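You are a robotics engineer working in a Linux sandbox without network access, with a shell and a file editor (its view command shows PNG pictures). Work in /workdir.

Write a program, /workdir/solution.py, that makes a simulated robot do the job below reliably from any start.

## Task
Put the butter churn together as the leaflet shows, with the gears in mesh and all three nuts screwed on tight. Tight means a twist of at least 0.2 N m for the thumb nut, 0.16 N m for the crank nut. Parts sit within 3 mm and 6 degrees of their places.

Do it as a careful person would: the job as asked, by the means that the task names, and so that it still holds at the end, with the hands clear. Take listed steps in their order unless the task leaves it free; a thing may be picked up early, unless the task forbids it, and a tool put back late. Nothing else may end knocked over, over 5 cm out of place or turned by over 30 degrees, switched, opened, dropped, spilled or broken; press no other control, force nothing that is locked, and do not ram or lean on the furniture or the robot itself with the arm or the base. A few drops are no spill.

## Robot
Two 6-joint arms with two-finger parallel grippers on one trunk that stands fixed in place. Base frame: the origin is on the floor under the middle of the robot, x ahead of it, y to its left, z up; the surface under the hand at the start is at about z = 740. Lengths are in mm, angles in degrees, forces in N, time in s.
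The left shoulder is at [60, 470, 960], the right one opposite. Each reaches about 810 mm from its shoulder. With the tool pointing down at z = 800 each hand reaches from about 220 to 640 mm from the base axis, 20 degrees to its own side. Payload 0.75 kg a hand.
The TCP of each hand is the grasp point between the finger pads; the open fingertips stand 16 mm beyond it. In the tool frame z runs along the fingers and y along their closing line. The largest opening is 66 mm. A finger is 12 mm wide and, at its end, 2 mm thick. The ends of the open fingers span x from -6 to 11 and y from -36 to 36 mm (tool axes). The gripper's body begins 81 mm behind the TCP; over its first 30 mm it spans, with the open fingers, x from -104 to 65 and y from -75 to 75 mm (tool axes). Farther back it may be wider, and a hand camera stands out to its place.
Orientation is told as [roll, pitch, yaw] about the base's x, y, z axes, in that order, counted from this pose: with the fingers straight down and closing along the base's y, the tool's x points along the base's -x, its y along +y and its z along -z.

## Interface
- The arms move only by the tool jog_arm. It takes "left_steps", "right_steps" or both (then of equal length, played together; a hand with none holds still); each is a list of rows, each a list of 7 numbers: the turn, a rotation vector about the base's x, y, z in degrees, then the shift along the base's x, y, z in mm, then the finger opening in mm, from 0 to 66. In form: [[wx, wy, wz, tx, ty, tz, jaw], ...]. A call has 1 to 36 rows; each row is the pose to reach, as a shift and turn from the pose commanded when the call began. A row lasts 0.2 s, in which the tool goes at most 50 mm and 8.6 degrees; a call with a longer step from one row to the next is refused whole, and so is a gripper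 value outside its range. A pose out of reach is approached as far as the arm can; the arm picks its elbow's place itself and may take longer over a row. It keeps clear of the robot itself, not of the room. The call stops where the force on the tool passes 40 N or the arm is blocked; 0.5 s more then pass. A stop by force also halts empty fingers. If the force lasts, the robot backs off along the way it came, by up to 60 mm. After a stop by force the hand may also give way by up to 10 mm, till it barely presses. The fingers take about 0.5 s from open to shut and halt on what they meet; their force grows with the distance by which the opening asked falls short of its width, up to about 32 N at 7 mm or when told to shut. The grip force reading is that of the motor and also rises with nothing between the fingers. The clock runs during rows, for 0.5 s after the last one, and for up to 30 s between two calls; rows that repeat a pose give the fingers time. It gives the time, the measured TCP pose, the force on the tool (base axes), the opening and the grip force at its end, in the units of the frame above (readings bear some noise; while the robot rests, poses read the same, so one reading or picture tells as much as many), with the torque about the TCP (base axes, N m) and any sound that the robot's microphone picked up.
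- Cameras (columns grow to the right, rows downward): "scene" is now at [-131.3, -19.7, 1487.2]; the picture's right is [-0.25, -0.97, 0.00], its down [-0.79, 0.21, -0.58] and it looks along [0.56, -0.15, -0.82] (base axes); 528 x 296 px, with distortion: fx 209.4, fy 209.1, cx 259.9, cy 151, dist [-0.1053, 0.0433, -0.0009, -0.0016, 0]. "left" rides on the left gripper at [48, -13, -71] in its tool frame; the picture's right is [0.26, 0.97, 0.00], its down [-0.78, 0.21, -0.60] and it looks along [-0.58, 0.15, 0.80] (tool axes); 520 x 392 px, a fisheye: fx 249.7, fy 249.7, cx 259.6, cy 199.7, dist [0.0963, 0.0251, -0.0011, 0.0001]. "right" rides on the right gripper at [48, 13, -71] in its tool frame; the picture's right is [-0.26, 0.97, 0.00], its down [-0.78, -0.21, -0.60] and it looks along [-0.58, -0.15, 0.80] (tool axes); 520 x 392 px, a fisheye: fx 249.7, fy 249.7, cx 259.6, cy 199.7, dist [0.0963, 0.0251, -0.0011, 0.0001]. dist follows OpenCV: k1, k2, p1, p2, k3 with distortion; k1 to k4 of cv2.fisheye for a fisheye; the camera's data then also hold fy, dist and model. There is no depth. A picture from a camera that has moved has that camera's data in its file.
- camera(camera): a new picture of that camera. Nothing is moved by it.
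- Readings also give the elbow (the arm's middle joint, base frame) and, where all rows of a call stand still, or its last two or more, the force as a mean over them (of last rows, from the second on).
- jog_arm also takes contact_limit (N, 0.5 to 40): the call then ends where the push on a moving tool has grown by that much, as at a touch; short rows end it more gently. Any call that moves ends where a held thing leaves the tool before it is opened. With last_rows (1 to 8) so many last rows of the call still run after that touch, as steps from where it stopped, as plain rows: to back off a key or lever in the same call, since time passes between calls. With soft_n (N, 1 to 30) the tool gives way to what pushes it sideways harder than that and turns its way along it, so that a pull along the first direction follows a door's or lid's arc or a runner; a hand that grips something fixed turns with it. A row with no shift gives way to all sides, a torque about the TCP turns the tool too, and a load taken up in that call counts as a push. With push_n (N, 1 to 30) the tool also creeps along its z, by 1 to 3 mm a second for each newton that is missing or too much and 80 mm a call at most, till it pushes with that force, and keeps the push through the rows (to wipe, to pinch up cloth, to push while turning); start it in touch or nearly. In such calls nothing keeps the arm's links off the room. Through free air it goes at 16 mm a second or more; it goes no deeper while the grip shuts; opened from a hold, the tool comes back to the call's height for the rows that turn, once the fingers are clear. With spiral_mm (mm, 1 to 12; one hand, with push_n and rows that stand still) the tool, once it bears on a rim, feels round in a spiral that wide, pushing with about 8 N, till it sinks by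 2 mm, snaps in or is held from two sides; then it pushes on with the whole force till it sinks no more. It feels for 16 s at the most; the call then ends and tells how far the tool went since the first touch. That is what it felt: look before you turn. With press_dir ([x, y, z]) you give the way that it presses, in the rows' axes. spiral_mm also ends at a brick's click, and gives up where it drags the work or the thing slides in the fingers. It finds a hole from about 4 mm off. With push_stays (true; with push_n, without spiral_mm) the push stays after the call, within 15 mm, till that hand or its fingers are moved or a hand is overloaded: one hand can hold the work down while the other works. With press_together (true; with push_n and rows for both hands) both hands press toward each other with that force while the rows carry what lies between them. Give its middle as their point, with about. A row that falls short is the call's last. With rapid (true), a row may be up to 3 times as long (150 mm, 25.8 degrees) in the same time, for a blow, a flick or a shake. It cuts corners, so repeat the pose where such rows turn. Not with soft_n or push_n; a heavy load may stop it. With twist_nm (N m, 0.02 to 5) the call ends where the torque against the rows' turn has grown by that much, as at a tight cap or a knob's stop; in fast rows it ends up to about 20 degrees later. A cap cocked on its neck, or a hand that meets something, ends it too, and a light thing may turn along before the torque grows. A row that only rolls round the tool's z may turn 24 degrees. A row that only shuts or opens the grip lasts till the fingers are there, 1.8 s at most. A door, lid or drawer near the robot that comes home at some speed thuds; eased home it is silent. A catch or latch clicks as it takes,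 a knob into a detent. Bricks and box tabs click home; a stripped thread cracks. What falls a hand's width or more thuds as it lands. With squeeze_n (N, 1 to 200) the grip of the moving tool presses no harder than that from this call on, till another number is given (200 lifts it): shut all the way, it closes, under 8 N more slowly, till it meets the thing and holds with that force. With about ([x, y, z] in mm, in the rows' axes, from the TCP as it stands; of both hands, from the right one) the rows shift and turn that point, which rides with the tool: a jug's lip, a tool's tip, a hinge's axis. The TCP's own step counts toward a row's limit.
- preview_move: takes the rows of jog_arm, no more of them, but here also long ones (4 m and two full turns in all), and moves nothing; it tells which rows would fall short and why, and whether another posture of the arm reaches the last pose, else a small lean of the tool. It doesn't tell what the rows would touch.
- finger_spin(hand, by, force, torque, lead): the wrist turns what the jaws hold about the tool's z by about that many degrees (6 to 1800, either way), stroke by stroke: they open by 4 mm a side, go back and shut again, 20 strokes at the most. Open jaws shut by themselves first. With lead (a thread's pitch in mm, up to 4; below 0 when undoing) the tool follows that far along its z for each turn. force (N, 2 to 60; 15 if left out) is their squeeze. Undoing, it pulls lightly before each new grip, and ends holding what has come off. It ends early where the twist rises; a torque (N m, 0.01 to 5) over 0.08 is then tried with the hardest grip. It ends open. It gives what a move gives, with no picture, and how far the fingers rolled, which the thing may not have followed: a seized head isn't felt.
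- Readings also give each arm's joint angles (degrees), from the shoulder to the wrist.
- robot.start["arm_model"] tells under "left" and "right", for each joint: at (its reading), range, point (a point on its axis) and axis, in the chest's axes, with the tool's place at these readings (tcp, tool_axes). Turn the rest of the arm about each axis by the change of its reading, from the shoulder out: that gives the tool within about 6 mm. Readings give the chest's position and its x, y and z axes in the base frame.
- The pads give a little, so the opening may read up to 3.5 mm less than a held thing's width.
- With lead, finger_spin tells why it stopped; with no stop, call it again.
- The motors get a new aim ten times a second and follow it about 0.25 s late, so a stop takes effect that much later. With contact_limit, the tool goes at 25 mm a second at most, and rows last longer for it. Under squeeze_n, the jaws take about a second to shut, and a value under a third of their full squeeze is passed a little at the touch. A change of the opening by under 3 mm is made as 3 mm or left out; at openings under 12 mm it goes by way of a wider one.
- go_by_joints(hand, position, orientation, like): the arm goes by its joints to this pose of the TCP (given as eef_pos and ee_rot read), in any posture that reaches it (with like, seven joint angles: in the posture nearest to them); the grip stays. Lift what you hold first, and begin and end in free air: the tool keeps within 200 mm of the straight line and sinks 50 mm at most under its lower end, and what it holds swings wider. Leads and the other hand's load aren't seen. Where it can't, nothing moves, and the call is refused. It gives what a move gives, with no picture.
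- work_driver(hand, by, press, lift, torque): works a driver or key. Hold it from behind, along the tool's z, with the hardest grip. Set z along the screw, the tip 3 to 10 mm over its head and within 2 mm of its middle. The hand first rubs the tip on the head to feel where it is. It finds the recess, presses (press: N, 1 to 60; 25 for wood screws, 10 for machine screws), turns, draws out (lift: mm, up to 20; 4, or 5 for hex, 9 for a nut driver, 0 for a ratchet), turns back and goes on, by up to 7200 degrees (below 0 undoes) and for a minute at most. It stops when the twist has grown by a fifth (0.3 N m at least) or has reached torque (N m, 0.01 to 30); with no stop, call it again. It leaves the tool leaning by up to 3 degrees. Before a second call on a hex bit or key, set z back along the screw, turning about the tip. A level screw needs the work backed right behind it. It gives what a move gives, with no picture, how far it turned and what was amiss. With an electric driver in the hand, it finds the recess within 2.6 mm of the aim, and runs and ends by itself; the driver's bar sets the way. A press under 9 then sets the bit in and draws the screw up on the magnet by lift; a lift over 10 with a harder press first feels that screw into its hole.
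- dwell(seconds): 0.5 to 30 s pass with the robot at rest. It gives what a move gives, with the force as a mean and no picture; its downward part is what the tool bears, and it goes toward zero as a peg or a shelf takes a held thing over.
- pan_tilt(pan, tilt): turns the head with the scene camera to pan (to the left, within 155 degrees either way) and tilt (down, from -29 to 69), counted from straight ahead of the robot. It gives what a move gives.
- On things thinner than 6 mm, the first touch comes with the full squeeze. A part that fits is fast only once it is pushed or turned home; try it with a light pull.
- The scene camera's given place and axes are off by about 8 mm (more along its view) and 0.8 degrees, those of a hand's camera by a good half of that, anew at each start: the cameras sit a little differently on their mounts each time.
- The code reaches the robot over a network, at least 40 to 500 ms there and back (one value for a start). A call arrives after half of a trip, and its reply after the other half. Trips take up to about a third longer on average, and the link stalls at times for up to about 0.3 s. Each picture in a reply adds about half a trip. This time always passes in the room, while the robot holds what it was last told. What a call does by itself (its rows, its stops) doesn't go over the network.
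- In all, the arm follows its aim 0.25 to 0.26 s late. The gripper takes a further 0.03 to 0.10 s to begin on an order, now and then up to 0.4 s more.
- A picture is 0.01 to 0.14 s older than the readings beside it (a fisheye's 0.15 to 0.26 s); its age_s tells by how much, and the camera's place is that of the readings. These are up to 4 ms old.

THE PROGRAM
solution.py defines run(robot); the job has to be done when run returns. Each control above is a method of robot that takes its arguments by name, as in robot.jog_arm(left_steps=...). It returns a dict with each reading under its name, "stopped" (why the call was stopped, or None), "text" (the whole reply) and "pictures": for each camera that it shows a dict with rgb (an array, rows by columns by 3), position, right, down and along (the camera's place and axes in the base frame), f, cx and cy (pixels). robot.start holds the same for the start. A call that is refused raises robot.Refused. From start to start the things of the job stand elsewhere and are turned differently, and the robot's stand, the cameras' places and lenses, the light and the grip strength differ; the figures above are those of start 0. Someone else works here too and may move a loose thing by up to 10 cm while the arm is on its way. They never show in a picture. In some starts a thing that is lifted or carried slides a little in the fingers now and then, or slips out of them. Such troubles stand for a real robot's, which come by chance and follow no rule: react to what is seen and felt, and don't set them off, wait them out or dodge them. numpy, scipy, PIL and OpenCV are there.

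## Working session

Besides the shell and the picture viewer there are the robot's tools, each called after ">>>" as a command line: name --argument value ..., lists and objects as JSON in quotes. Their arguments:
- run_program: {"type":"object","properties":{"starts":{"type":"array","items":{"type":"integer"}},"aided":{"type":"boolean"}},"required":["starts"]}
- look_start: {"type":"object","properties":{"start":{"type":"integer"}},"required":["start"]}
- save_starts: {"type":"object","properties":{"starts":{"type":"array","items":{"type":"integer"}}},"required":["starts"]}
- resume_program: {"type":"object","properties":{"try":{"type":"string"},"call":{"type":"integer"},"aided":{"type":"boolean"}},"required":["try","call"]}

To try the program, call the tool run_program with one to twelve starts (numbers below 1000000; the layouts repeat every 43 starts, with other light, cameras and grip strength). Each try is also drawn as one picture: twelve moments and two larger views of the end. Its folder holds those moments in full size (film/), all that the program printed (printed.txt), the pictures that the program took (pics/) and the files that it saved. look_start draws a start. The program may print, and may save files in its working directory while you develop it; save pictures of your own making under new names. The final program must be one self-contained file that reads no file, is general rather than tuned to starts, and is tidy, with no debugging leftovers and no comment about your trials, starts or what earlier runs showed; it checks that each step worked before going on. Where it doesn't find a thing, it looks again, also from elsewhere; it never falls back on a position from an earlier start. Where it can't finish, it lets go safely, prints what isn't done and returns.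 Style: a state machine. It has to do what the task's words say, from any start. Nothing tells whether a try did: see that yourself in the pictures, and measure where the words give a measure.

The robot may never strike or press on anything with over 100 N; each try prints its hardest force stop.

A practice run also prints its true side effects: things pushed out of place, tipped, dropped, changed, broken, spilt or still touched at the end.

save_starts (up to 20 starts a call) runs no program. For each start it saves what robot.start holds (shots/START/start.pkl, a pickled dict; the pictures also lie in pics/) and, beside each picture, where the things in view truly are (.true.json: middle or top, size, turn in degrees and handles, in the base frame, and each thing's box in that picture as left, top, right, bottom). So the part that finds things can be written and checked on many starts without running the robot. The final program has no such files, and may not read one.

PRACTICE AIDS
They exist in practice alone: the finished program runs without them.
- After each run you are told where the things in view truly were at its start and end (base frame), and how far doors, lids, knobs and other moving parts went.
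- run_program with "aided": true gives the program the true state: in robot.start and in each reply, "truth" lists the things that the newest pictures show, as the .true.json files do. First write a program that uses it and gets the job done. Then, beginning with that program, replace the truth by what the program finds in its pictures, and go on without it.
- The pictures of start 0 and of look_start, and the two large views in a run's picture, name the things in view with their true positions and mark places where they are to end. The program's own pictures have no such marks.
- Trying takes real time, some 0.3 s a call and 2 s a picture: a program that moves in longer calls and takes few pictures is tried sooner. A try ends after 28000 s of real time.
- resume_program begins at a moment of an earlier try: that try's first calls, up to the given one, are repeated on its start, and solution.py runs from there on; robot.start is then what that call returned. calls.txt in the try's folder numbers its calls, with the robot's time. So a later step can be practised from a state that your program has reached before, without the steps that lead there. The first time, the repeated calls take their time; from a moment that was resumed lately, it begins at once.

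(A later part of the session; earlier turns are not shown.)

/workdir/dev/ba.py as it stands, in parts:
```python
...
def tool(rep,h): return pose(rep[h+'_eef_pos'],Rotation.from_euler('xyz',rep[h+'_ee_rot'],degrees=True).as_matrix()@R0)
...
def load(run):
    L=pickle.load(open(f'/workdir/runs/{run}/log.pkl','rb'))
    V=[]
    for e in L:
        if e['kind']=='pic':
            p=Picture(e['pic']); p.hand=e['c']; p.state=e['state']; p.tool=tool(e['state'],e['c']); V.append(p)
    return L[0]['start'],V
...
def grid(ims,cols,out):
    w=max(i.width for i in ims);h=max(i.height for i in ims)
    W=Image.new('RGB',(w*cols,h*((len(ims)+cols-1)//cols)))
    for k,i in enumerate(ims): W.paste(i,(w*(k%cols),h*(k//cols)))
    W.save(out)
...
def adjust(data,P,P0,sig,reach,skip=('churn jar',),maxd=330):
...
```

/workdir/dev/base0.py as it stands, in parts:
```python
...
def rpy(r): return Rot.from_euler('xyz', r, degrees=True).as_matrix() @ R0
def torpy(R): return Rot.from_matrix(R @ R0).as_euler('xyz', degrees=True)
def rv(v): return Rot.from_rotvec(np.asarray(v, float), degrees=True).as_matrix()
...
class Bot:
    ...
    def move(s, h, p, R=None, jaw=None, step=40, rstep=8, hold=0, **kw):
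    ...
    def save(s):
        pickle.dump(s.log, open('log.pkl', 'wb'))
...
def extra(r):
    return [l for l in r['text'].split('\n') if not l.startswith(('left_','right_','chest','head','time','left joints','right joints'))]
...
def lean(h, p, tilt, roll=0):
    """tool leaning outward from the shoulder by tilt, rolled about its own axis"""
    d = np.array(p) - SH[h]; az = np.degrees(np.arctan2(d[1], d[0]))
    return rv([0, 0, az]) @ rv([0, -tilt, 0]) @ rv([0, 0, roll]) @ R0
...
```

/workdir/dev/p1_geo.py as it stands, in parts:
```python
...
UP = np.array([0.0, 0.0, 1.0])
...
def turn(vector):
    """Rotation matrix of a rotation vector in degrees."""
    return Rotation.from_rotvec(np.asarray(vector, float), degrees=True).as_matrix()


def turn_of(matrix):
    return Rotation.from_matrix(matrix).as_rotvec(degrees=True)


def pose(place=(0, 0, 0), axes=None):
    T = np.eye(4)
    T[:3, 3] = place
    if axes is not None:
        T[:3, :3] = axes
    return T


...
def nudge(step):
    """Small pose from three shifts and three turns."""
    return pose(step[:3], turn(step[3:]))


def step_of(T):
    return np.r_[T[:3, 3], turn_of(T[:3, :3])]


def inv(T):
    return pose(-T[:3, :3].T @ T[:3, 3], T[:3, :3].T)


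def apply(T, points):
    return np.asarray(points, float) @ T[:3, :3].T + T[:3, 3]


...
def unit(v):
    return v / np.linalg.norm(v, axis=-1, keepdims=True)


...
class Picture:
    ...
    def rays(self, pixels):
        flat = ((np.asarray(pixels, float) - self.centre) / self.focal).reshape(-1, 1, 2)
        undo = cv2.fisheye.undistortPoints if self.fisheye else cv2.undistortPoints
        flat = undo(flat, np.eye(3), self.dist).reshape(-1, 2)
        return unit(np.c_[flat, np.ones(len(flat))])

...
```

View /workdir/pics/m.png

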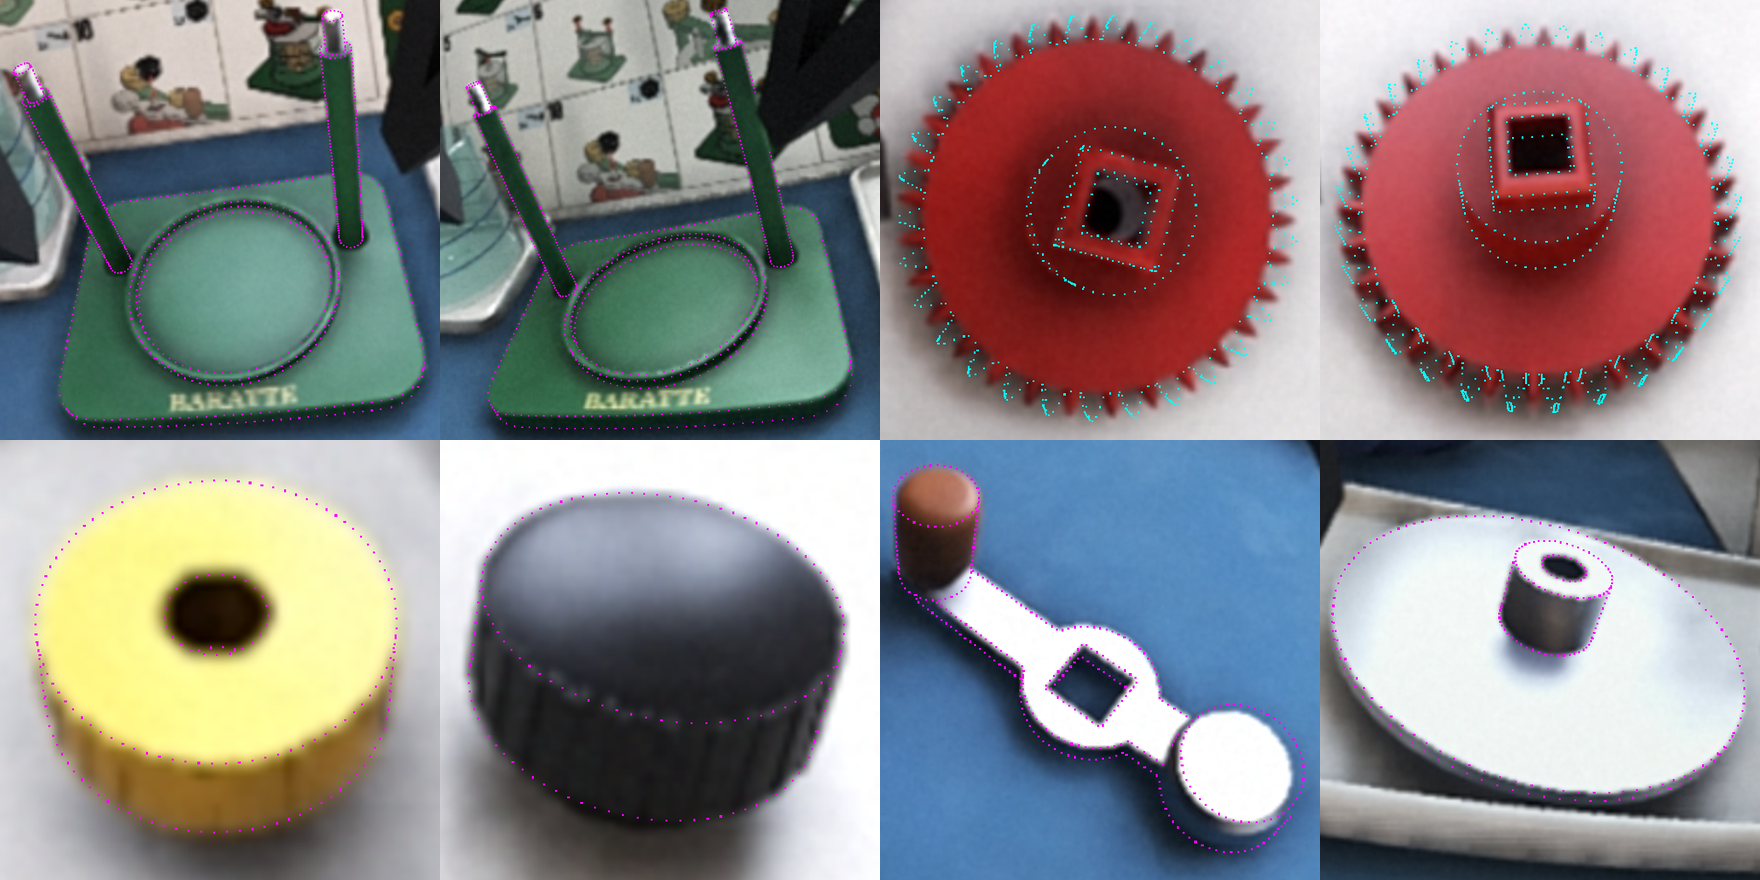

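```bash
cd /workdir; cat > /tmp/a.py <<'E'
import sys; sys.path.insert(0,'/workdir/dev')
from ba import *
data,P=pickle.load(open('/workdir/dev/ba2.pkl','rb'))
P.update(lg_ph=6,lg_tw=2.8,lg_tip=32,ck_wh=15,ck_wr=13.5,ck_wt=12.3,lid_z=6)
P0=dict(P); P0.update(fr_l=140,fr_w=176,stud_h=148.5,pin_h2=44,lg_sh=27.5,sg_h=17,lid_r=51,lid_hh=27,pd_top=141,pd_b=34,tn_h=15); sig=dict(fr_l=.1,fr_w=.1,stud_h=.1,pin_h2=.1,lg_sh=.1,sg_h=.05,lid_r=.03,lid_hh=.05,pd_top=.05,pd_b=.05,stud_ch=0,lg_ph=3,tn_h=.05,cn_h2=0,cn_r2=0,ck_kh=.5)
for k in P:
    if k.startswith('jar'): sig[k]=0
for reach in (2.5,2.5,2,2,2,2): stats=adjust(data,P,P0,sig,reach)
print({k:round(v,2) for k,v in P.items()})
pickle.dump((data,P),open('/workdir/dev/ba3.pkl','wb'))
E
python3 /tmp/a.py
cat > dev/kin_dev.py <<'E'
from p1_geo import *
IDX=[0,1,3,4,5,6]
class Chain:
    def __init__(s,m):
        s.at=np.array(m['at'])[IDX]; s.pt=np.array(m['point'])[IDX]+[0,0,960]; s.ax=unit(np.array(m['axis'])[IDX])
        s.T0=pose(np.array(m['tcp'])+[0,0,960],Rotation.from_matrix(np.array(m['tool_axes']).T).as_matrix())
    def fk(s,q):
        T=np.eye(4);P=[];A=[]
        for p,a,d in zip(s.pt,s.ax,np.asarray(q)-s.at):
            P.append(apply(T,p));A.append(T[:3,:3]@a); R=turn(a*d); T=T@pose(p-R@p,R)
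        return T@s.T0,np.array(P),np.array(A)
    def jac(s,q):
        T,P,A=s.fk(q); return T,np.r_[np.radians(np.cross(A,T[:3,3]-P)).T,A.T],P,A
    def ik(s,G,q):
        q=np.array(q,float)
        for _ in range(20):
            T,J,_,_=s.jac(q); e=np.r_[G[:3,3]-T[:3,3],turn_of(G[:3,:3]@T[:3,:3].T)]
            q+=np.clip(np.linalg.solve(J.T@J+1e-6*np.eye(6),J.T@e),-20,20)
            if np.abs(e).max()<1e-4: break
        return q
E
cat > /tmp/b.py <<'E'
import sys; sys.path.insert(0,'/workdir/dev')
from ba import *
from kin_dev import *
from scipy.optimize import least_squares
np.set_printoptions(suppress=True,linewidth=200,precision=2)
data,P=pickle.load(open('/workdir/dev/ba3.pkl','rb'))
for (O,V),run in zip(data,('005_start0','005_start6')):
    st=pickle.load(open(f'/workdir/runs/{run}/log.pkl','rb'))[0]['start']
    for h in ('right','left'):
        ch=Chain(st['arm_model'][h]); W=[p for p in V if p.hand==h and p.sd[3:].max()<0.25]
        d=[]
        for p in W:
            p.q=np.array(p.state[h+'_joint angles'])[IDX]; d.append(step_of(inv(p.tool)@ch.fk(p.q)[0]))
        print(run,h,len(W),'fk-read mean',np.mean(d,0),'sd',np.std(d,0))
        M=np.mean([p.mount for p in W],0); M[:3,:3]=Rotation.from_matrix(M[:3,:3]).as_matrix()
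        for p in W:
            p.q=ch.ik(p.tool,p.q); T,Pj,A=ch.fk(p.q)
            c=[((Pj[1]+Pj[2])/2,.8),((Pj[2]+Pj[4])/2,.8),((Pj[4]+T[:3,3])/2,1.0)]
            p.tau=np.array([sum(m*np.cross(x-Pj[j],-UP)@A[j]/100 for (x,m),first in zip(c,(1,3,5)) if j<=first) for j in range(6)])
        for mode in (0,1):
            def res(x,raw=False):
                r=[]
                for p in W:
                    T=ch.fk(p.q+x[:6]+mode*x[12:18]*p.tau)[0]@M@nudge(x[6:12]); e=step_of(inv(p.cam)@T)
                    r.append(step_of(M@inv(p.cam)@T@inv(M)) if raw else np.linalg.cholesky(np.linalg.inv(p.cov+np.diag([.3]*3+[.1]*3)**2)).T@e)
                return np.array(r) if raw else np.r_[np.ravel(r),x[:6]/5,x[6:9]/3,x[9:12]/.3,x[12:]/1]
            s=least_squares(res,np.zeros(18)); x=s.x
            print('  off',x[:6],'mount',x[6:12],'flex',x[12:]); print('  rms',res(x,True).std(0))
E
python3 /tmp/b.py
```

```text
reach 2.5 bias -0.037 mad 0.366
reach 2.5 bias -0.037 mad 0.352
reach 2 bias -0.037 mad 0.337
reach 2 bias -0.037 mad 0.335
reach 2 bias -0.037 mad 0.332
reach 2 bias -0.038 mad 0.33
{'fr_l': 139.64, 'fr_w': 175.98, 'fr_r': 20.34, 'fr_h': 10.25, 'ring_x': -0.66, 'ring_ro': 54.96, 'ring_ri': 51.15, 'ring_h': 15.64, 'post_x': 22.16, 'post_y': 64.44, 'post_r': 6.21, 'post_h': 133.05, 'stud_r': 3.91, 'stud_h': 148.57, 'stud_ch': 1.0, 'br_h': 7.66, 'br_er': 11.94, 'br_eh': 5.52, 'br_cr': 13.07, 'br_ch': 7.52, 'br_w': 15.32, 'br_w2': 17.72, 'br_pr': 10.76, 'br_px': 42.72, 'pin_r': 3.97, 'pin_h': 37.22, 'pin_r2': 3.33, 'pin_h2': 43.87, 'br_ex': 22.04, 'br_ey': 64.16, 'lg_root': 27.95, 'lg_tip': 31.89, 'lg_h': 8.48, 'lg_hr': 12.02, 'lg_hh': 20.69, 'lg_sq': 14.14, 'lg_sh': 27.4, 'lg_hole': 8.83, 'lg_ph': 5.88, 'lg_tw': 3.01, 'sg_r': 9.64, 'sg_h': 16.74, 'sg_tip': 13.84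, 'sg_th': 8.88, 'sg_hole': 7.2, 'sg_tw': 2.9, 'tn_r': 14.22, 'tn_h': 14.85, 'tn_hole': 4.05, 'cn_r': 13.14, 'cn_h': 14.3, 'ck_r': 14.98, 'ck_h': 5.49, 'ck_hole': 14.94, 'ck_w': 12.42, 'ck_kx': 46.07, 'ck_kr': 9.18, 'ck_kh': 31.57, 'ck_wx': 35.09, 'ck_wr': 13.8, 'ck_wh': 13.59, 'ck_wt': 12.37, 'lid_r': 51.17, 'lid_h': 10.62, 'lid_z': 7.35, 'lid_hr': 11.71, 'lid_hh': 27.05, 'lid_hole': 5.31, 'jar_r0': 46, 'jar_r1': 50, 'jar_h': 100, 'jar_za': 35, 'jar_zb': 55, 'jar_zc': 75, 'jar_ra': 47.5, 'jar_rb': 48.2, 'jar_rc': 49, 'pd_r': 4.85, 'pd_h': 119.72, 'pd_sq': 7.02, 'pd_top': 140.98, 'pd_b': 33.75, 'pd_t': 3.52, 'pd_z0': 18.43, 'pd_z1': 41.87, 'pd_z2': 48.75, 'pd_z3': 70.26, 'pd_wr': 7.75, 'pd_wz': 75.07, 'pd_wz0': 16.76, 'tn_z': 5.36, 'cn_z': 4.97, 'cn_h2': 16.5, 'cn_r2': 9, 'ck_kr0': 8.73, 'lg_sq2': 11.01}
005_start0 right 28 fk-read mean [-0.01  0.01 -0.06 -0.02  0.01  0.01] sd [0.28 0.25 0.3  0.05 0.05 0.05]
  off [ 1.52 -0.13  0.39 -3.85 -1.   -5.62] mount [ 2.29  3.65 -3.23  0.08  0.27  0.15] flex [0. 0. 0. 0. 0. 0.]
  rms [1.78 0.78 1.25 0.23 0.83 0.21]
  off [ 1.5  -1.08  0.34 -3.87 -0.85 -5.63] mount [ 2.51  2.35 -1.88  0.1   0.3   0.17] flex [-0.    0.08  0.02 -0.26  0.52 -0.02]
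  rms [1.74 0.91 1.34 0.21 0.76 0.21]
005_start0 left 12 fk-read mean [-0.01  0.07 -0.08  0.   -0.01 -0.02] sd [0.25 0.27 0.25 0.04 0.05 0.04]
  off [ 0.3   0.89 -1.22 -1.83  2.61  1.63] mount [ 1.06  1.46  1.09 -0.15 -0.17 -0.15] flex [0. 0. 0. 0. 0. 0.]
  rms [0.68 2.07 0.76 0.41 0.33 0.23]
  off [ 0.15  2.87 -3.74 -1.87  2.28  1.51] mount [ 0.05  3.23 -3.21 -0.13 -0.25 -0.19] flex [-0.   -0.15  0.53 -0.31 -0.01 -0.  ]
  rms [0.56 1.96 0.56 0.42 0.27 0.23]
005_start6 right 34 fk-read mean [ 0.03 -0.02  0.01 -0.01  0.   -0.01] sd [0.28 0.26 0.25 0.05 0.05 0.05]
  off [ 0.7  -0.34  0.48 -1.45 -0.92 -0.48] mount [ 5.09 -3.26 -4.51  0.29 -0.11 -0.13] flex [0. 0. 0. 0. 0. 0.]
  rms [0.37 1.01 0.95 0.13 0.2  0.1 ]
  off [ 0.71 -0.95  1.02 -1.45 -0.76 -0.48] mount [ 5.   -3.84 -3.84  0.29 -0.09 -0.12] flex [-0.    0.07 -0.16  0.42  0.12  0.01]
  rms [0.43 0.92 0.69 0.14 0.23 0.1 ]
005_start6 left 12 fk-read mean [ 0.06  0.01 -0.09  0.01  0.01  0.02] sd [0.32 0.33 0.27 0.03 0.05 0.03]
  off [-1.01  0.03 -0.71  2.8   2.32  1.34] mount [-0.19  0.46  1.6  -0.15 -0.28 -0.21] flex [0. 0. 0. 0. 0. 0.]
  rms [1.08 1.68 1.   0.31 0.33 0.25]
  off [-1.1   1.24 -2.46  2.78  2.06  1.27] mount [-0.83  1.38 -1.1  -0.12 -0.34 -0.25] flex [-0.   -0.09  0.37  0.11  0.21 -0.  ]
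  rms [0.88 1.58 1.   0.33 0.34 0.25]
```

```bash
cd /workdir; cat > dev/e4.py <<'E'
def run(robot):
    b = Bot(robot)
    b.log.append(dict(kind='start', start=robot.start))
    b.move('left', [350, 400, 1080], rpy([0, 0, 0]))
    h = 'right'
    rng = np.random.default_rng(0)
    p0 = np.array([330, -90, 930.]); Ra = lean(h, p0, 0)
    b.move(h, p0 + [0, 0, 20], Ra)
    r = robot.go_by_joints(hand=h, position=list(p0), orientation=[float(x) for x in torpy(Ra)]); b.last = r; b.cmd[h] = (p0, Ra)
    print(r['time_s'], r[h + '_eef_pos'], r[h + '_ee_rot'], torpy(Ra), extra(r))
    for k in range(50):
        b.move(h, p0 + rng.normal(0, 7, 3), rv(rng.normal(0, 1.5, 3)) @ Ra)
        if k % 10 == 0:
            b.move(h, *b.cmd[h]); b.move(h, *b.cmd[h], hold=20)
    for k in range(30):
        b.move(h, b.cmd[h][0] + [0, 0, -1 if k < 15 else 1])
    for k in range(30):
        b.move(h, b.cmd[h][0] + [-1 if k < 15 else 1, 0, 0])
    p1 = np.array([330, -150, 770.])
    b.move(h, p1, Ra, jaw=0, hold=3)
    for k in range(14):
        r = b.move(h, b.cmd[h][0] + [0, 0, -3], hold=2)
        print(np.round(b.cmd[h][0]), r[h + '_eef_pos'], r[h + '_ee_rot'], r[h + '_ft_force'], extra(r))
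    b.move(h, p1, Ra, hold=3)
    def show(r, s): print(s, r['time_s'], r[h + '_eef_pos'], r[h + '_ee_rot'], r[h + '_ft_force'], r[h + '_ft_torque'], extra(r), r['stopped'])
    show(b.last, 'up')
    show(robot.jog_arm(right_steps=[[0, 0, 0, 0, 0, -k * 5, 0] for k in range(1, 9)], contact_limit=4), 'contact')
    show(robot.jog_arm(right_steps=[[0, 0, 0, 0, 0, 0, 0]] * 3), 'still')
    show(robot.jog_arm(right_steps=[[0, 0, 0, 0, 0, 20, 0]] * 3), 'up20')
    show(robot.jog_arm(right_steps=[[0, 0, 0, 0, 0, 0, 0]] * 10, push_n=4), 'push')
    show(robot.jog_arm(right_steps=[[0, 0, 0, 0, 0, 0, 0]] * 3), 'still')
    show(robot.jog_arm(right_steps=[[0, 0, 0, 0, 0, 0, 0]] * 10, push_n=8, spiral_mm=3), 'spiral')
    show(robot.jog_arm(right_steps=[[0, 0, 0, 0, 0, 0, 0]] * 3), 'still')
    show(robot.jog_arm(right_steps=[[0, 0, 0, 0, 0, 30, 0]] * 3), 'up30')
    b.save()
E
cat dev/base0.py dev/e4.py > solution.py
```

```text
(no output)
```

>>> run_program --starts '[0,6]'

```text
start 0: the program ran to its end; ended at 198 s after 147 calls; force stops 1, the hardest at 45 N; side effects: none; picture: runs/006_start0/film.png
truly, at the start (base frame, mm): churn frame middle [523.0, -60.0, 814.0], turned -90.0 degrees; churn jar middle [591.0, 101.0, 796.0], turned -90.0 degrees; churn paddle middle [589.0, 348.0, 817.0], turned -90.0 degrees; churn lid middle [589.0, 234.0, 759.0], turned -90.0 degrees; churn bridge middle [578.0, -280.0, 768.0], turned -90.0 degrees; small gear middle [538.0, -212.0, 754.0], turned -90.0 degrees; large gear middle [456.0, -228.0, 760.0], turned -90.0 degrees; crank middle [263.0, -429.0, 757.0], turned 99.0 degrees; thumb nut middle [593.0, -408.0, 753.0], turned -90.0 degrees; thumb nut middle [547.0, -394.0, 753.0], turned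 178.0 degrees; crank nut middle [445.0, -313.0, 755.0], turned 26.0 degrees; enamel tray middle [518.0, -310.0, 747.0], turned -90.0 degrees; enamel tray middle [589.0, 220.0, 750.0], turned -90.0 degrees; butter churn leaflet middle [748.0, -60.0, 873.0], turned -90.0 degrees
truly, at the end (base frame, mm): churn frame middle [523.0, -60.0, 814.0], turned -90.0 degrees; churn jar middle [591.0, 101.0, 796.0], turned -90.0 degrees; churn paddle middle [589.0, 348.0, 817.0], turned -90.0 degrees; churn lid middle [589.0, 234.0, 759.0], turned -90.0 degrees; churn bridge middle [578.0, -280.0, 768.0], turned -90.0 degrees; small gear middle [538.0, -212.0, 754.0], turned -90.0 degrees; large gear middle [456.0, -228.0, 760.0], turned -90.0 degrees; crank middle [263.0, -429.0, 757.0], turned 99.0 degrees; crank nut middle [445.0, -313.0, 755.0], turned 26.0 degrees; enamel tray middle [518.0, -310.0, 747.0], turned -90.0 degrees; coffee jug middle [627.0, 600.0, 975.0], turned 0.0 degrees; butter churn leaflet middle [748.0, -60.0, 873.0], turned -90.0 degrees; radio tuning knob middle [749.0, 541.0, 956.0], turned to 0.0 degrees (shut 0.0, open 270.0)
truly, parts that move: radio tuning knob turns from 0 (shut) to 270 (open) degrees: 0 at the start, 0 to 0 on the way, 0 at the end
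on the tool passed its limit at 45 N (the readings are from after the stop); the commanded pose is now the measured one
[ 330. -150.  740.] [330.6, -153.9, 757.4] [-0.1, 0.6, 54.5] [-1.8, -0.6, 0.7] ['stops so far: 1, the hardest at 45 N', 'stopped in row 2 (right hand): the force on the tool passed its limit at 45 N (the readings are from after the stop); the commanded pose is now the measured one']
[ 330. -150.  737.] [330.6, -153.5, 757.0] [-0.1, 0.5, 54.6] [-1.7, -3.4, 3.7] ['stops so far: 1, the hardest at 45 N']
[ 330. -150.  734.] [330.6, -153.5, 756.9] [-0.1, 0.5, 54.6] [-1.1, -4.9, 10.2] ['stops so far: 1, the hardest at 45 N']
[ 330. -150.  731.] [330.7, -153.4, 756.9] [-0.1, 0.5, 54.6] [-4.9, -6.0, 15.0] ['stops so far: 1, the hardest at 45 N']
[ 330. -150.  728.] [330.8, -153.3, 757.0] [-0.1, 0.4, 54.6] [-6.4, -8.3, 21.2] ['stops so far: 1, the hardest at 45 N']
up 167.9 [327.3, -157.4, 778.8] [0.0, 1.8, 54.5] [0.8, 0.6, -4.6] [0.0, -0.08, -0.04] ['stops so far: 1, the hardest at 45 N'] None
contact 170.5 [330.1, -152.0, 757.1] [-0.1, 0.3, 54.7] [1.2, 0.2, 0.5] [0.07, -0.06, 0.08] ['stops so far: 1, the hardest at 45 N', "stopped in row 8 (right hand): the force on the tool changed by as much as was asked; the commanded pose now lies on the row's line, as far along as the tool got"] stopped in row 8 (right hand): the force on the tool changed by as much as was asked; the commanded pose now lies on the row's line, as far along as the tool got
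still 171.9 [330.0, -152.0, 757.1] [-0.1, 0.3, 54.7] [4.0, 4.8, -0.7] [-0.07, 0.06, 0.07] ['stops so far: 1, the hardest at 45 N'] None
up20 173.3 [326.8, -156.2, 769.4] [0.0, 1.8, 54.7] [0.2, -0.1, -5.6] [0.06, -0.06, 0.02] ['stops so far: 1, the hardest at 45 N'] None
push 176.1 [330.1, -152.1, 758.8] [-0.1, 0.4, 54.7] [-1.8, -2.0, 2.3] [-0.06, 0.03, 0.06] ['stops so far: 1, the hardest at 45 N'] None
still 177.4 [330.1, -152.1, 758.7] [-0.1, 0.4, 54.7] [-1.7, -2.4, 3.4] [-0.07, 0.04, 0.01] ['stops so far: 1, the hardest at 45 N'] None
spiral 195.0 [330.0, -152.2, 757.0] [-0.5, -0.8, 53.9] [-2.8, -5.9, 10.5] [-0.14, -0.08, 0.26] ['the right tool went since the first touch: [-0.1, 0.2, 0.1]', 'stops so far: 1, the hardest at 45 N'] None
still 196.4 [330.1, -152.2, 757.0] [-0.4, -0.8, 53.9] [-0.8, -5.2, 11.6] [-0.15, -0.08, 0.3] ['stops so far: 1, the hardest at 45 N'] None
up30 197.8 [321.5, -156.4, 771.5] [0.1, 1.7, 54.3] [1.4, 0.5, -5.5] [0.06, -0.02, -0.06] ['stops so far: 1, the hardest at 45 N'] None

start 6: the program ran to its end; ended at 222 s after 147 calls; force stops 1, the hardest at 42 N; side effects: none; picture: runs/006_start6/film.png
truly, at the start (base frame, mm): churn frame middle [540.0, -66.0, 814.0], turned -87.0 degrees; churn jar middle [591.0, 101.0, 796.0], turned -90.0 degrees; churn paddle middle [566.0, 383.0, 817.0], turned -163.0 degrees; churn lid middle [589.0, 234.0, 759.0], turned -90.0 degrees; churn bridge middle [578.0, -280.0, 768.0], turned -90.0 degrees; small gear middle [538.0, -212.0, 754.0], turned -90.0 degrees; large gear middle [456.0, -228.0, 760.0], turned -90.0 degrees; crank middle [433.0, -358.0, 763.0], turned -90.0 degrees; thumb nut middle [615.0, -390.0, 753.0], turned -65.0 degrees; thumb nut middle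 [509.0, -421.0, 753.0], turned -143.0 degrees; crank nut middle [498.0, -330.0, 755.0], turned -90.0 degrees; enamel tray middle [518.0, -310.0, 747.0], turned -90.0 degrees; enamel tray middle [589.0, 220.0, 750.0], turned -90.0 degrees; butter churn leaflet middle [748.0, -60.0, 873.0], turned -90.0 degrees
truly, at the end (base frame, mm): churn frame middle [540.0, -66.0, 814.0], turned -87.0 degrees; churn jar middle [591.0, 101.0, 796.0], turned -90.0 degrees; churn paddle middle [566.0, 383.0, 817.0], turned -163.0 degrees; churn lid middle [589.0, 234.0, 759.0], turned -90.0 degrees; churn bridge middle [578.0, -280.0, 768.0], turned -90.0 degrees; small gear middle [538.0, -212.0, 754.0], turned -90.0 degrees; large gear middle [456.0, -228.0, 760.0], turned -90.0 degrees; crank middle [433.0, -358.0, 763.0], turned -90.0 degrees; thumb nut middle [509.0, -421.0, 753.0], turned -143.0 degrees; crank nut middle [498.0, -330.0, 755.0], turned -90.0 degrees; enamel tray middle [518.0, -310.0, 747.0], turned -90.0 degrees; coffee jug middle [627.0, 600.0, 975.0], turned 0.0 degrees; butter churn leaflet middle [748.0, -60.0, 873.0], turned -90.0 degrees; radio tuning knob middle [749.0, 541.0, 956.0], turned to 0.0 degrees (shut 0.0, open 270.0)
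truly, parts that move: radio tuning knob turns from 0 (shut) to 270 (open) degrees: 0 at the start, 0 to 0 on the way, 0 at the end
hand): the force on the tool passed its limit at 42 N (the readings are from after the stop); the commanded pose is now the measured one
[ 330. -150.  740.] [329.5, -152.7, 756.7] [0.1, 0.4, 54.2] [0.4, -0.2, -0.5] ['stops so far: 1, the hardest at 42 N', 'stopped in row 2 (right hand): the force on the tool passed its limit at 42 N (the readings are from after the stop); the commanded pose is now the measured one']
[ 330. -150.  737.] [330.1, -151.8, 756.4] [0.1, 0.1, 54.2] [0.3, -0.3, 3.5] ['stops so far: 1, the hardest at 42 N']
[ 330. -150.  734.] [330.1, -151.8, 756.4] [0.1, 0.1, 54.2] [-2.5, -3.3, 8.6] ['stops so far: 1, the hardest at 42 N']
[ 330. -150.  731.] [330.2, -151.8, 756.4] [0.1, 0.0, 54.2] [-1.4, -5.4, 16.7] ['stops so far: 1, the hardest at 42 N']
[ 330. -150.  728.] [330.2, -151.8, 756.3] [0.1, 0.0, 54.2] [-2.5, -6.1, 20.3] ['stops so far: 1, the hardest at 42 N']
up 190.1 [327.2, -154.9, 779.4] [0.2, 1.2, 54.3] [1.7, 2.7, -4.7] [0.06, -0.09, -0.04] ['stops so far: 1, the hardest at 42 N'] None
contact 192.9 [330.5, -151.2, 756.4] [0.1, -0.2, 54.3] [1.1, 0.6, 1.8] [-0.01, -0.02, 0.0] ['stops so far: 1, the hardest at 42 N', "stopped in row 8 (right hand): the force on the tool changed by as much as was asked; the commanded pose now lies on the row's line, as far along as the tool got"] stopped in row 8 (right hand): the force on the tool changed by as much as was asked; the commanded pose now lies on the row's line, as far along as the tool got
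still 194.4 [330.5, -151.2, 756.5] [0.1, -0.2, 54.2] [1.5, 1.0, 1.0] [-0.08, 0.05, 0.0] ['stops so far: 1, the hardest at 42 N'] None
up20 196.1 [329.0, -152.8, 770.1] [0.2, 0.4, 54.2] [2.3, 3.0, -5.7] [0.05, -0.11, 0.05] ['stops so far: 1, the hardest at 42 N'] None
push 199.0 [331.7, -149.2, 759.2] [0.1, -0.9, 54.2] [-1.5, -0.9, 2.7] [-0.13, 0.02, 0.02] ['stops so far: 1, the hardest at 42 N'] None
still 200.5 [331.7, -149.2, 758.9] [0.1, -0.8, 54.2] [0.0, -0.3, 2.6] [-0.1, 0.03, -0.04] ['stops so far: 1, the hardest at 42 N'] None
spiral 218.2 [331.8, -149.4, 756.5] [-0.1, -0.8, 53.8] [-5.2, -5.7, 12.1] [0.0, 0.03, 0.09] ['the right tool went since the first touch: [0.2, 0.1, 0.0]', 'stops so far: 1, the hardest at 42 N'] None
still 219.7 [331.9, -149.4, 756.5] [-0.1, -0.8, 53.8] [-5.2, -6.6, 12.2] [0.01, 0.0, 0.1] ['stops so far: 1, the hardest at 42 N'] None
up30 221.3 [328.3, -153.6, 770.5] [0.0, 0.8, 54.1] [0.7, 0.4, -4.8] [0.07, -0.14, -0.07] ['stops so far: 1, the hardest at 42 N'] None
```

```bash
cd /workdir; cat > dev/plot.py <<'E'
import numpy as np
from PIL import Image, ImageDraw
def plots(panels,out,cols=3,w=520,h=300):
    W=Image.new('RGB',(w*cols,h*((len(panels)+cols-1)//cols)),'white'); d=ImageDraw.Draw(W)
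    for k,(title,series) in enumerate(panels):
        X=np.concatenate([np.asarray(s[0],float) for s in series]);Y=np.concatenate([np.asarray(s[1],float) for s in series])
        x0,x1,y0,y1=X.min(),X.max()+1e-9,Y.min(),Y.max()+1e-9; ox,oy=w*(k%cols),h*(k//cols)
        f=lambda x,y:(ox+45+(x-x0)/(x1-x0)*(w-60),oy+h-25-(y-y0)/(y1-y0)*(h-45))
        for t in np.linspace(0,1,5):
            y=y0+t*(y1-y0); d.line([f(x0,y),f(x1,y)],fill=(225,)*3); d.text((ox+2,f(x0,y)[1]-5),f'{y:.2f}',fill='black')
            x=x0+t*(x1-x0); d.text((f(x,y0)[0]-12,oy+h-18),f'{x:.1f}',fill='black')
        d.text((ox+60,oy+3),title,fill='black')
        for s,c in zip(series,['blue','red','green','orange','purple','black','cyan','magenta']*4):
            pts=[f(x,y) for x,y in zip(s[0],s[1])]
            if len(s)>2 and len(pts)>1: d.line(pts,fill=c)
            for x,y in pts: d.ellipse((x-1.5,y-1.5,x+1.5,y+1.5),fill=c)
    W.save(out)
E
cat > /tmp/b.py <<'E'
import sys; sys.path.insert(0,'/workdir/dev')
from ba import *
from kin_dev import *
from plot import plots
np.set_printoptions(suppress=True,linewidth=200,precision=2)
pan=[[] for _ in range(12)]
for run in ('006_start0','006_start6'):
    L=pickle.load(open(f'/workdir/runs/{run}/log.pkl','rb')); ch=Chain(L[0]['start']['arm_model']['right']); h='right'
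    print(open(f'/workdir/runs/{run}/printed.txt').readline())
    Q=[];C=[];F=[]
    for e in L[3:123]:
        q=np.array(e['rep'][h+'_joint angles'])[IDX]; Q.append(ch.ik(tool(e['rep'],h),q)); C.append(ch.ik(pose(*e['cmd']),q))
    Q=np.array(Q);C=np.array(C); print(Q[:3]-C[:3])
    for j in range(6):
        pan[j].append((C[1:60,j]-Q[:59,j],(C-Q)[1:60,j]))
        if run[-1]=='0': pan[6+j]=[(np.arange(60),C[60:,j],1),(np.arange(60),Q[60:,j],1)]
plots([(f'j{j%6}',p) for j,p in enumerate(pan)],'/workdir/pics/m.png')
E
python3 /tmp/b.py; sed -n 2,12p runs/006_start0/printed.txt | cut -c1-100
```

```text
5.9 [330.2, -91.1, 926.3] [0.2, 0.5, 54.6] [ 0.          0.         54.60520416] []

[[-0.21  1.1   0.08  0.16  0.12  0.1 ]
 [-0.2   1.07  0.13  0.16  0.09  0.1 ]
 [-0.1   1.14  0.11  0.06  0.24  0.14]]
6.5 [330.3, -92.2, 926.5] [0.1, 0.4, 54.4] [ 0.          0.         54.60520416] []

[[-0.31  0.9   0.26  0.27 -0.06  0.27]
 [-0.31  0.88  0.31  0.17 -0.09  0.2 ]
 [-0.28  0.92  0.27  0.17  0.01  0.23]]
[ 330. -150.  767.] [328.3, -153.0, 765.3] [-0.1, 0.8, 54.8] [-1.5, 0.1, 2.0] []
[ 330. -150.  764.] [328.6, -152.6, 761.6] [-0.1, 0.7, 54.8] [-0.6, -1.7, 2.1] []
[ 330. -150.  761.] [328.0, -153.0, 758.3] [0.0, 0.9, 54.8] [-1.7, -2.0, 2.2] []
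[ 330. -150.  758.] [328.3, -152.8, 757.1] [-0.1, 0.7, 54.8] [-2.2, -2.2, 9.1] []
[ 330. -150.  755.] [328.3, -152.7, 757.0] [-0.1, 0.7, 54.8] [-4.5, -5.1, 12.9] []
[ 330. -150.  752.] [328.4, -152.7, 756.9] [-0.1, 0.7, 54.8] [-3.6, -4.5, 20.3] []
[ 330. -150.  749.] [328.4, -152.7, 756.9] [-0.1, 0.7, 54.8] [-6.4, -7.0, 26.1] []
[ 330. -150.  746.] [328.5, -152.7, 756.8] [-0.1, 0.7, 54.8] [-7.1, -9.6, 30.7] []
[ 330. -150.  743.] [328.6, -152.6, 756.8] [-0.1, 0.7, 54.8] [-8.2, -9.2, 37.3] []
STOP stopped in row 2 (right hand): the force on the tool passed its limit at 45 N (the readings are
[ 330. -150.  740.] [330.6, -153.9, 757.4] [-0.1, 0.6, 54.5] [-1.8, -0.6, 0.7] ['stops so far: 1, th
```

View /workdir/pics/m.png

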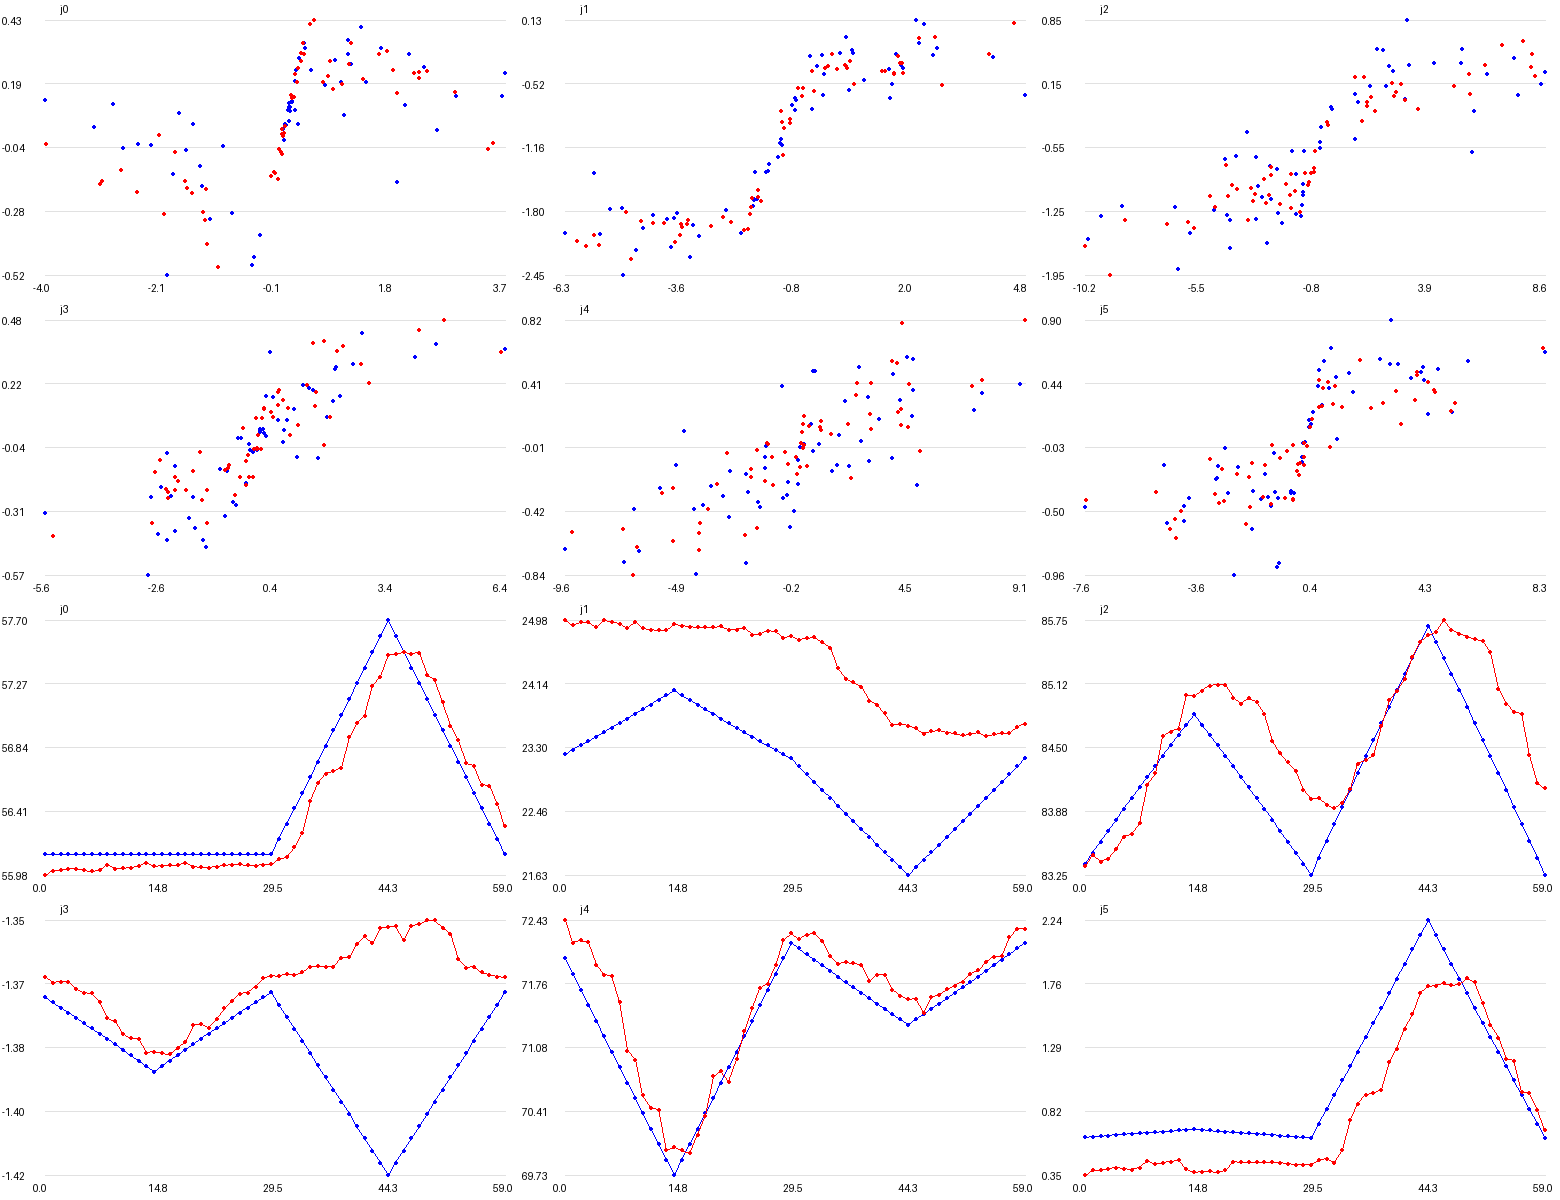

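```bash
cd /workdir; cat > /tmp/b.py <<'E'
import sys; sys.path.insert(0,'/workdir/dev')
from ba import *
st,V=load('005_start6')
ims=[]
for k in (0,2,3,5):
    p=V[k]; print(p.state['right_opening'])
    g=((p.rgb/255.)**0.55*255).astype(np.uint8)
    im=Image.fromarray(g).crop((0,90,520,392)).resize((520*2,302*2),Image.BICUBIC); d=ImageDraw.Draw(im)
    for x in range(0,520,40): d.line([(x*2+1,0),(x*2+1,8)],fill='red'); d.text((x*2+3,8),str(x),fill='red')
    for y in range(100,392,20): d.line([(0,(y-90)*2+1),(8,(y-90)*2+1)],fill='red'); d.text((10,(y-90)*2-4),str(y),fill='red')
    ims.append(im)
grid(ims,2,'/workdir/pics/m.png')
print([p.state[p.hand+'_opening'] for p in V if p.state[p.hand+'_opening']<65])
E
python3 /tmp/b.py
```

```text
66.0
35.0
20.1
0.0
[50.0, 35.0, 20.1, 9.9, 0.0, 50.0, 35.0, 20.1, 9.9, 0.0]
```

View /workdir/pics/m.png

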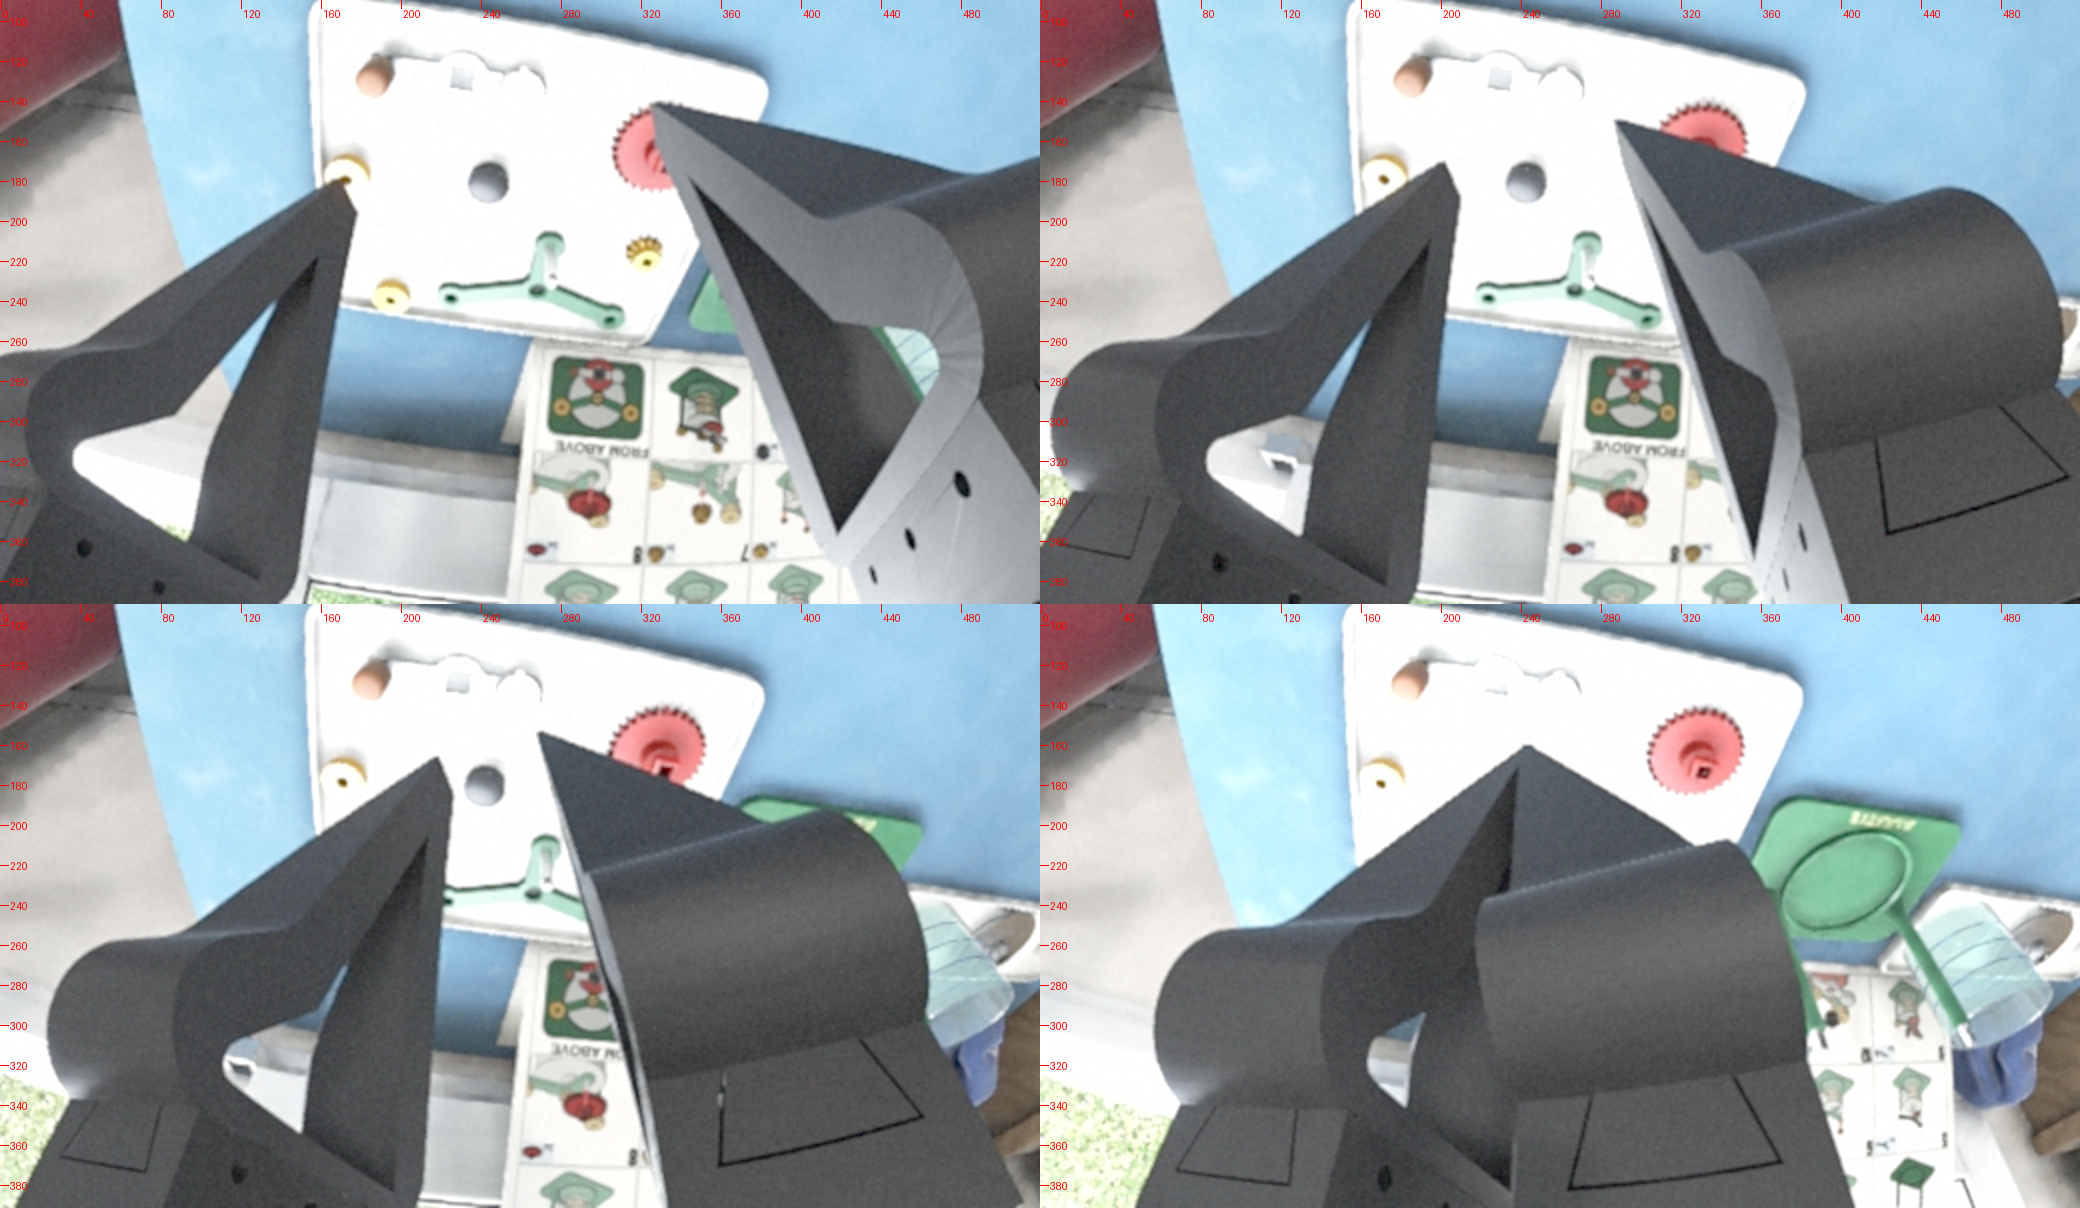

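```bash
cd /workdir; cat > /tmp/b.py <<'E'
import sys; sys.path.insert(0,'/workdir/dev')
from ba import *
np.set_printoptions(suppress=True,linewidth=200,precision=1)
st,V=load('005_start6')
p=V[0]; M=inv(p.tool)@p.told@nudge(np.array([5.05,-3.5,-4.2,.29,-.1,-.12]))
def back(k,px,y):
    r=V[k].rays(np.array(px,float))@M[:3,:3].T; return (M[:3,3]+r*((y-M[1,3])/r[:,1])[:,None])[:,[0,2]].tolist()
print(np.round(back(0,[(177,195),(171,179),(148,380),(88,253),(60,262),(30,270),(14,295),(15,320),(30,340)],-33),1).tolist())
print(np.round(back(0,[(326,160),(326,141),(410,366),(410,199),(445,193),(475,212),(490,255),(488,288)],33),1).tolist())
print(np.round(back(3,[(225,185),(218,166),(208,385),(145,250),(110,256),(88,285),(88,320),(98,345),(70,390)],-10),1).tolist())
def tri(obs):
    A=np.zeros((3,3));b=np.zeros(3)
    for k,px,sh in obs:
        r=(V[k].rays(np.array([px],float))@M[:3,:3].T)[0]; N=np.eye(3)-np.outer(r,r); A+=N; b+=N@(M[:3,3]-[0,sh,0])
    return np.linalg.solve(A,b)
print('tipB',tri([(0,(326,141),33),(2,(288,150),17.5),(3,(269,154),10)]), tri([(0,(171,179),-33),(2,(202,171),-17.5),(3,(218,166),-10),(5,(240,161),0)]))
print('outer C',tri([(0,(488,176),33),(2,(414,193),17.5),(3,(373,198),10),(5,(319,210),0)]))
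print('outer base',tri([(2,(507,282),17.5),(3,(462,296),10),(5,(382,320),0)]),'inner base',tri([(0,(488,288),33),(2,(380,315),17.5),(3,(325,327),10),(5,(237,337),0)]))
E
python3 /tmp/b.py
```

```text
[[0.6, 14.9], [8.0, 16.8], [-16.0, -54.7], [21.0, -37.2], [25.7, -44.1], [30.0, -50.0], [29.7, -55.6], [26.9, -59.0], [22.3, -60.4]]
[[-2.8, 22.0], [8.9, 16.0], [-2.1, -60.0], [28.1, -47.1], [34.0, -53.9], [35.2, -58.4], [33.1, -61.7], [30.2, -63.1]]
[[1.1, 13.1], [9.9, 13.8], [-8.1, -57.5], [25.3, -44.0], [31.2, -50.6], [32.1, -56.5], [29.7, -60.1], [26.5, -62.1], [28.0, -68.3]]
tipB [ 7.9  0.3 17.6] [ 5.9 -2.6 21.4]
outer C [ 22.6  20.8 -39.4]
outer base [ 21.5  25.1 -59.4] inner base [ 20.7   7.5 -58.7]
```

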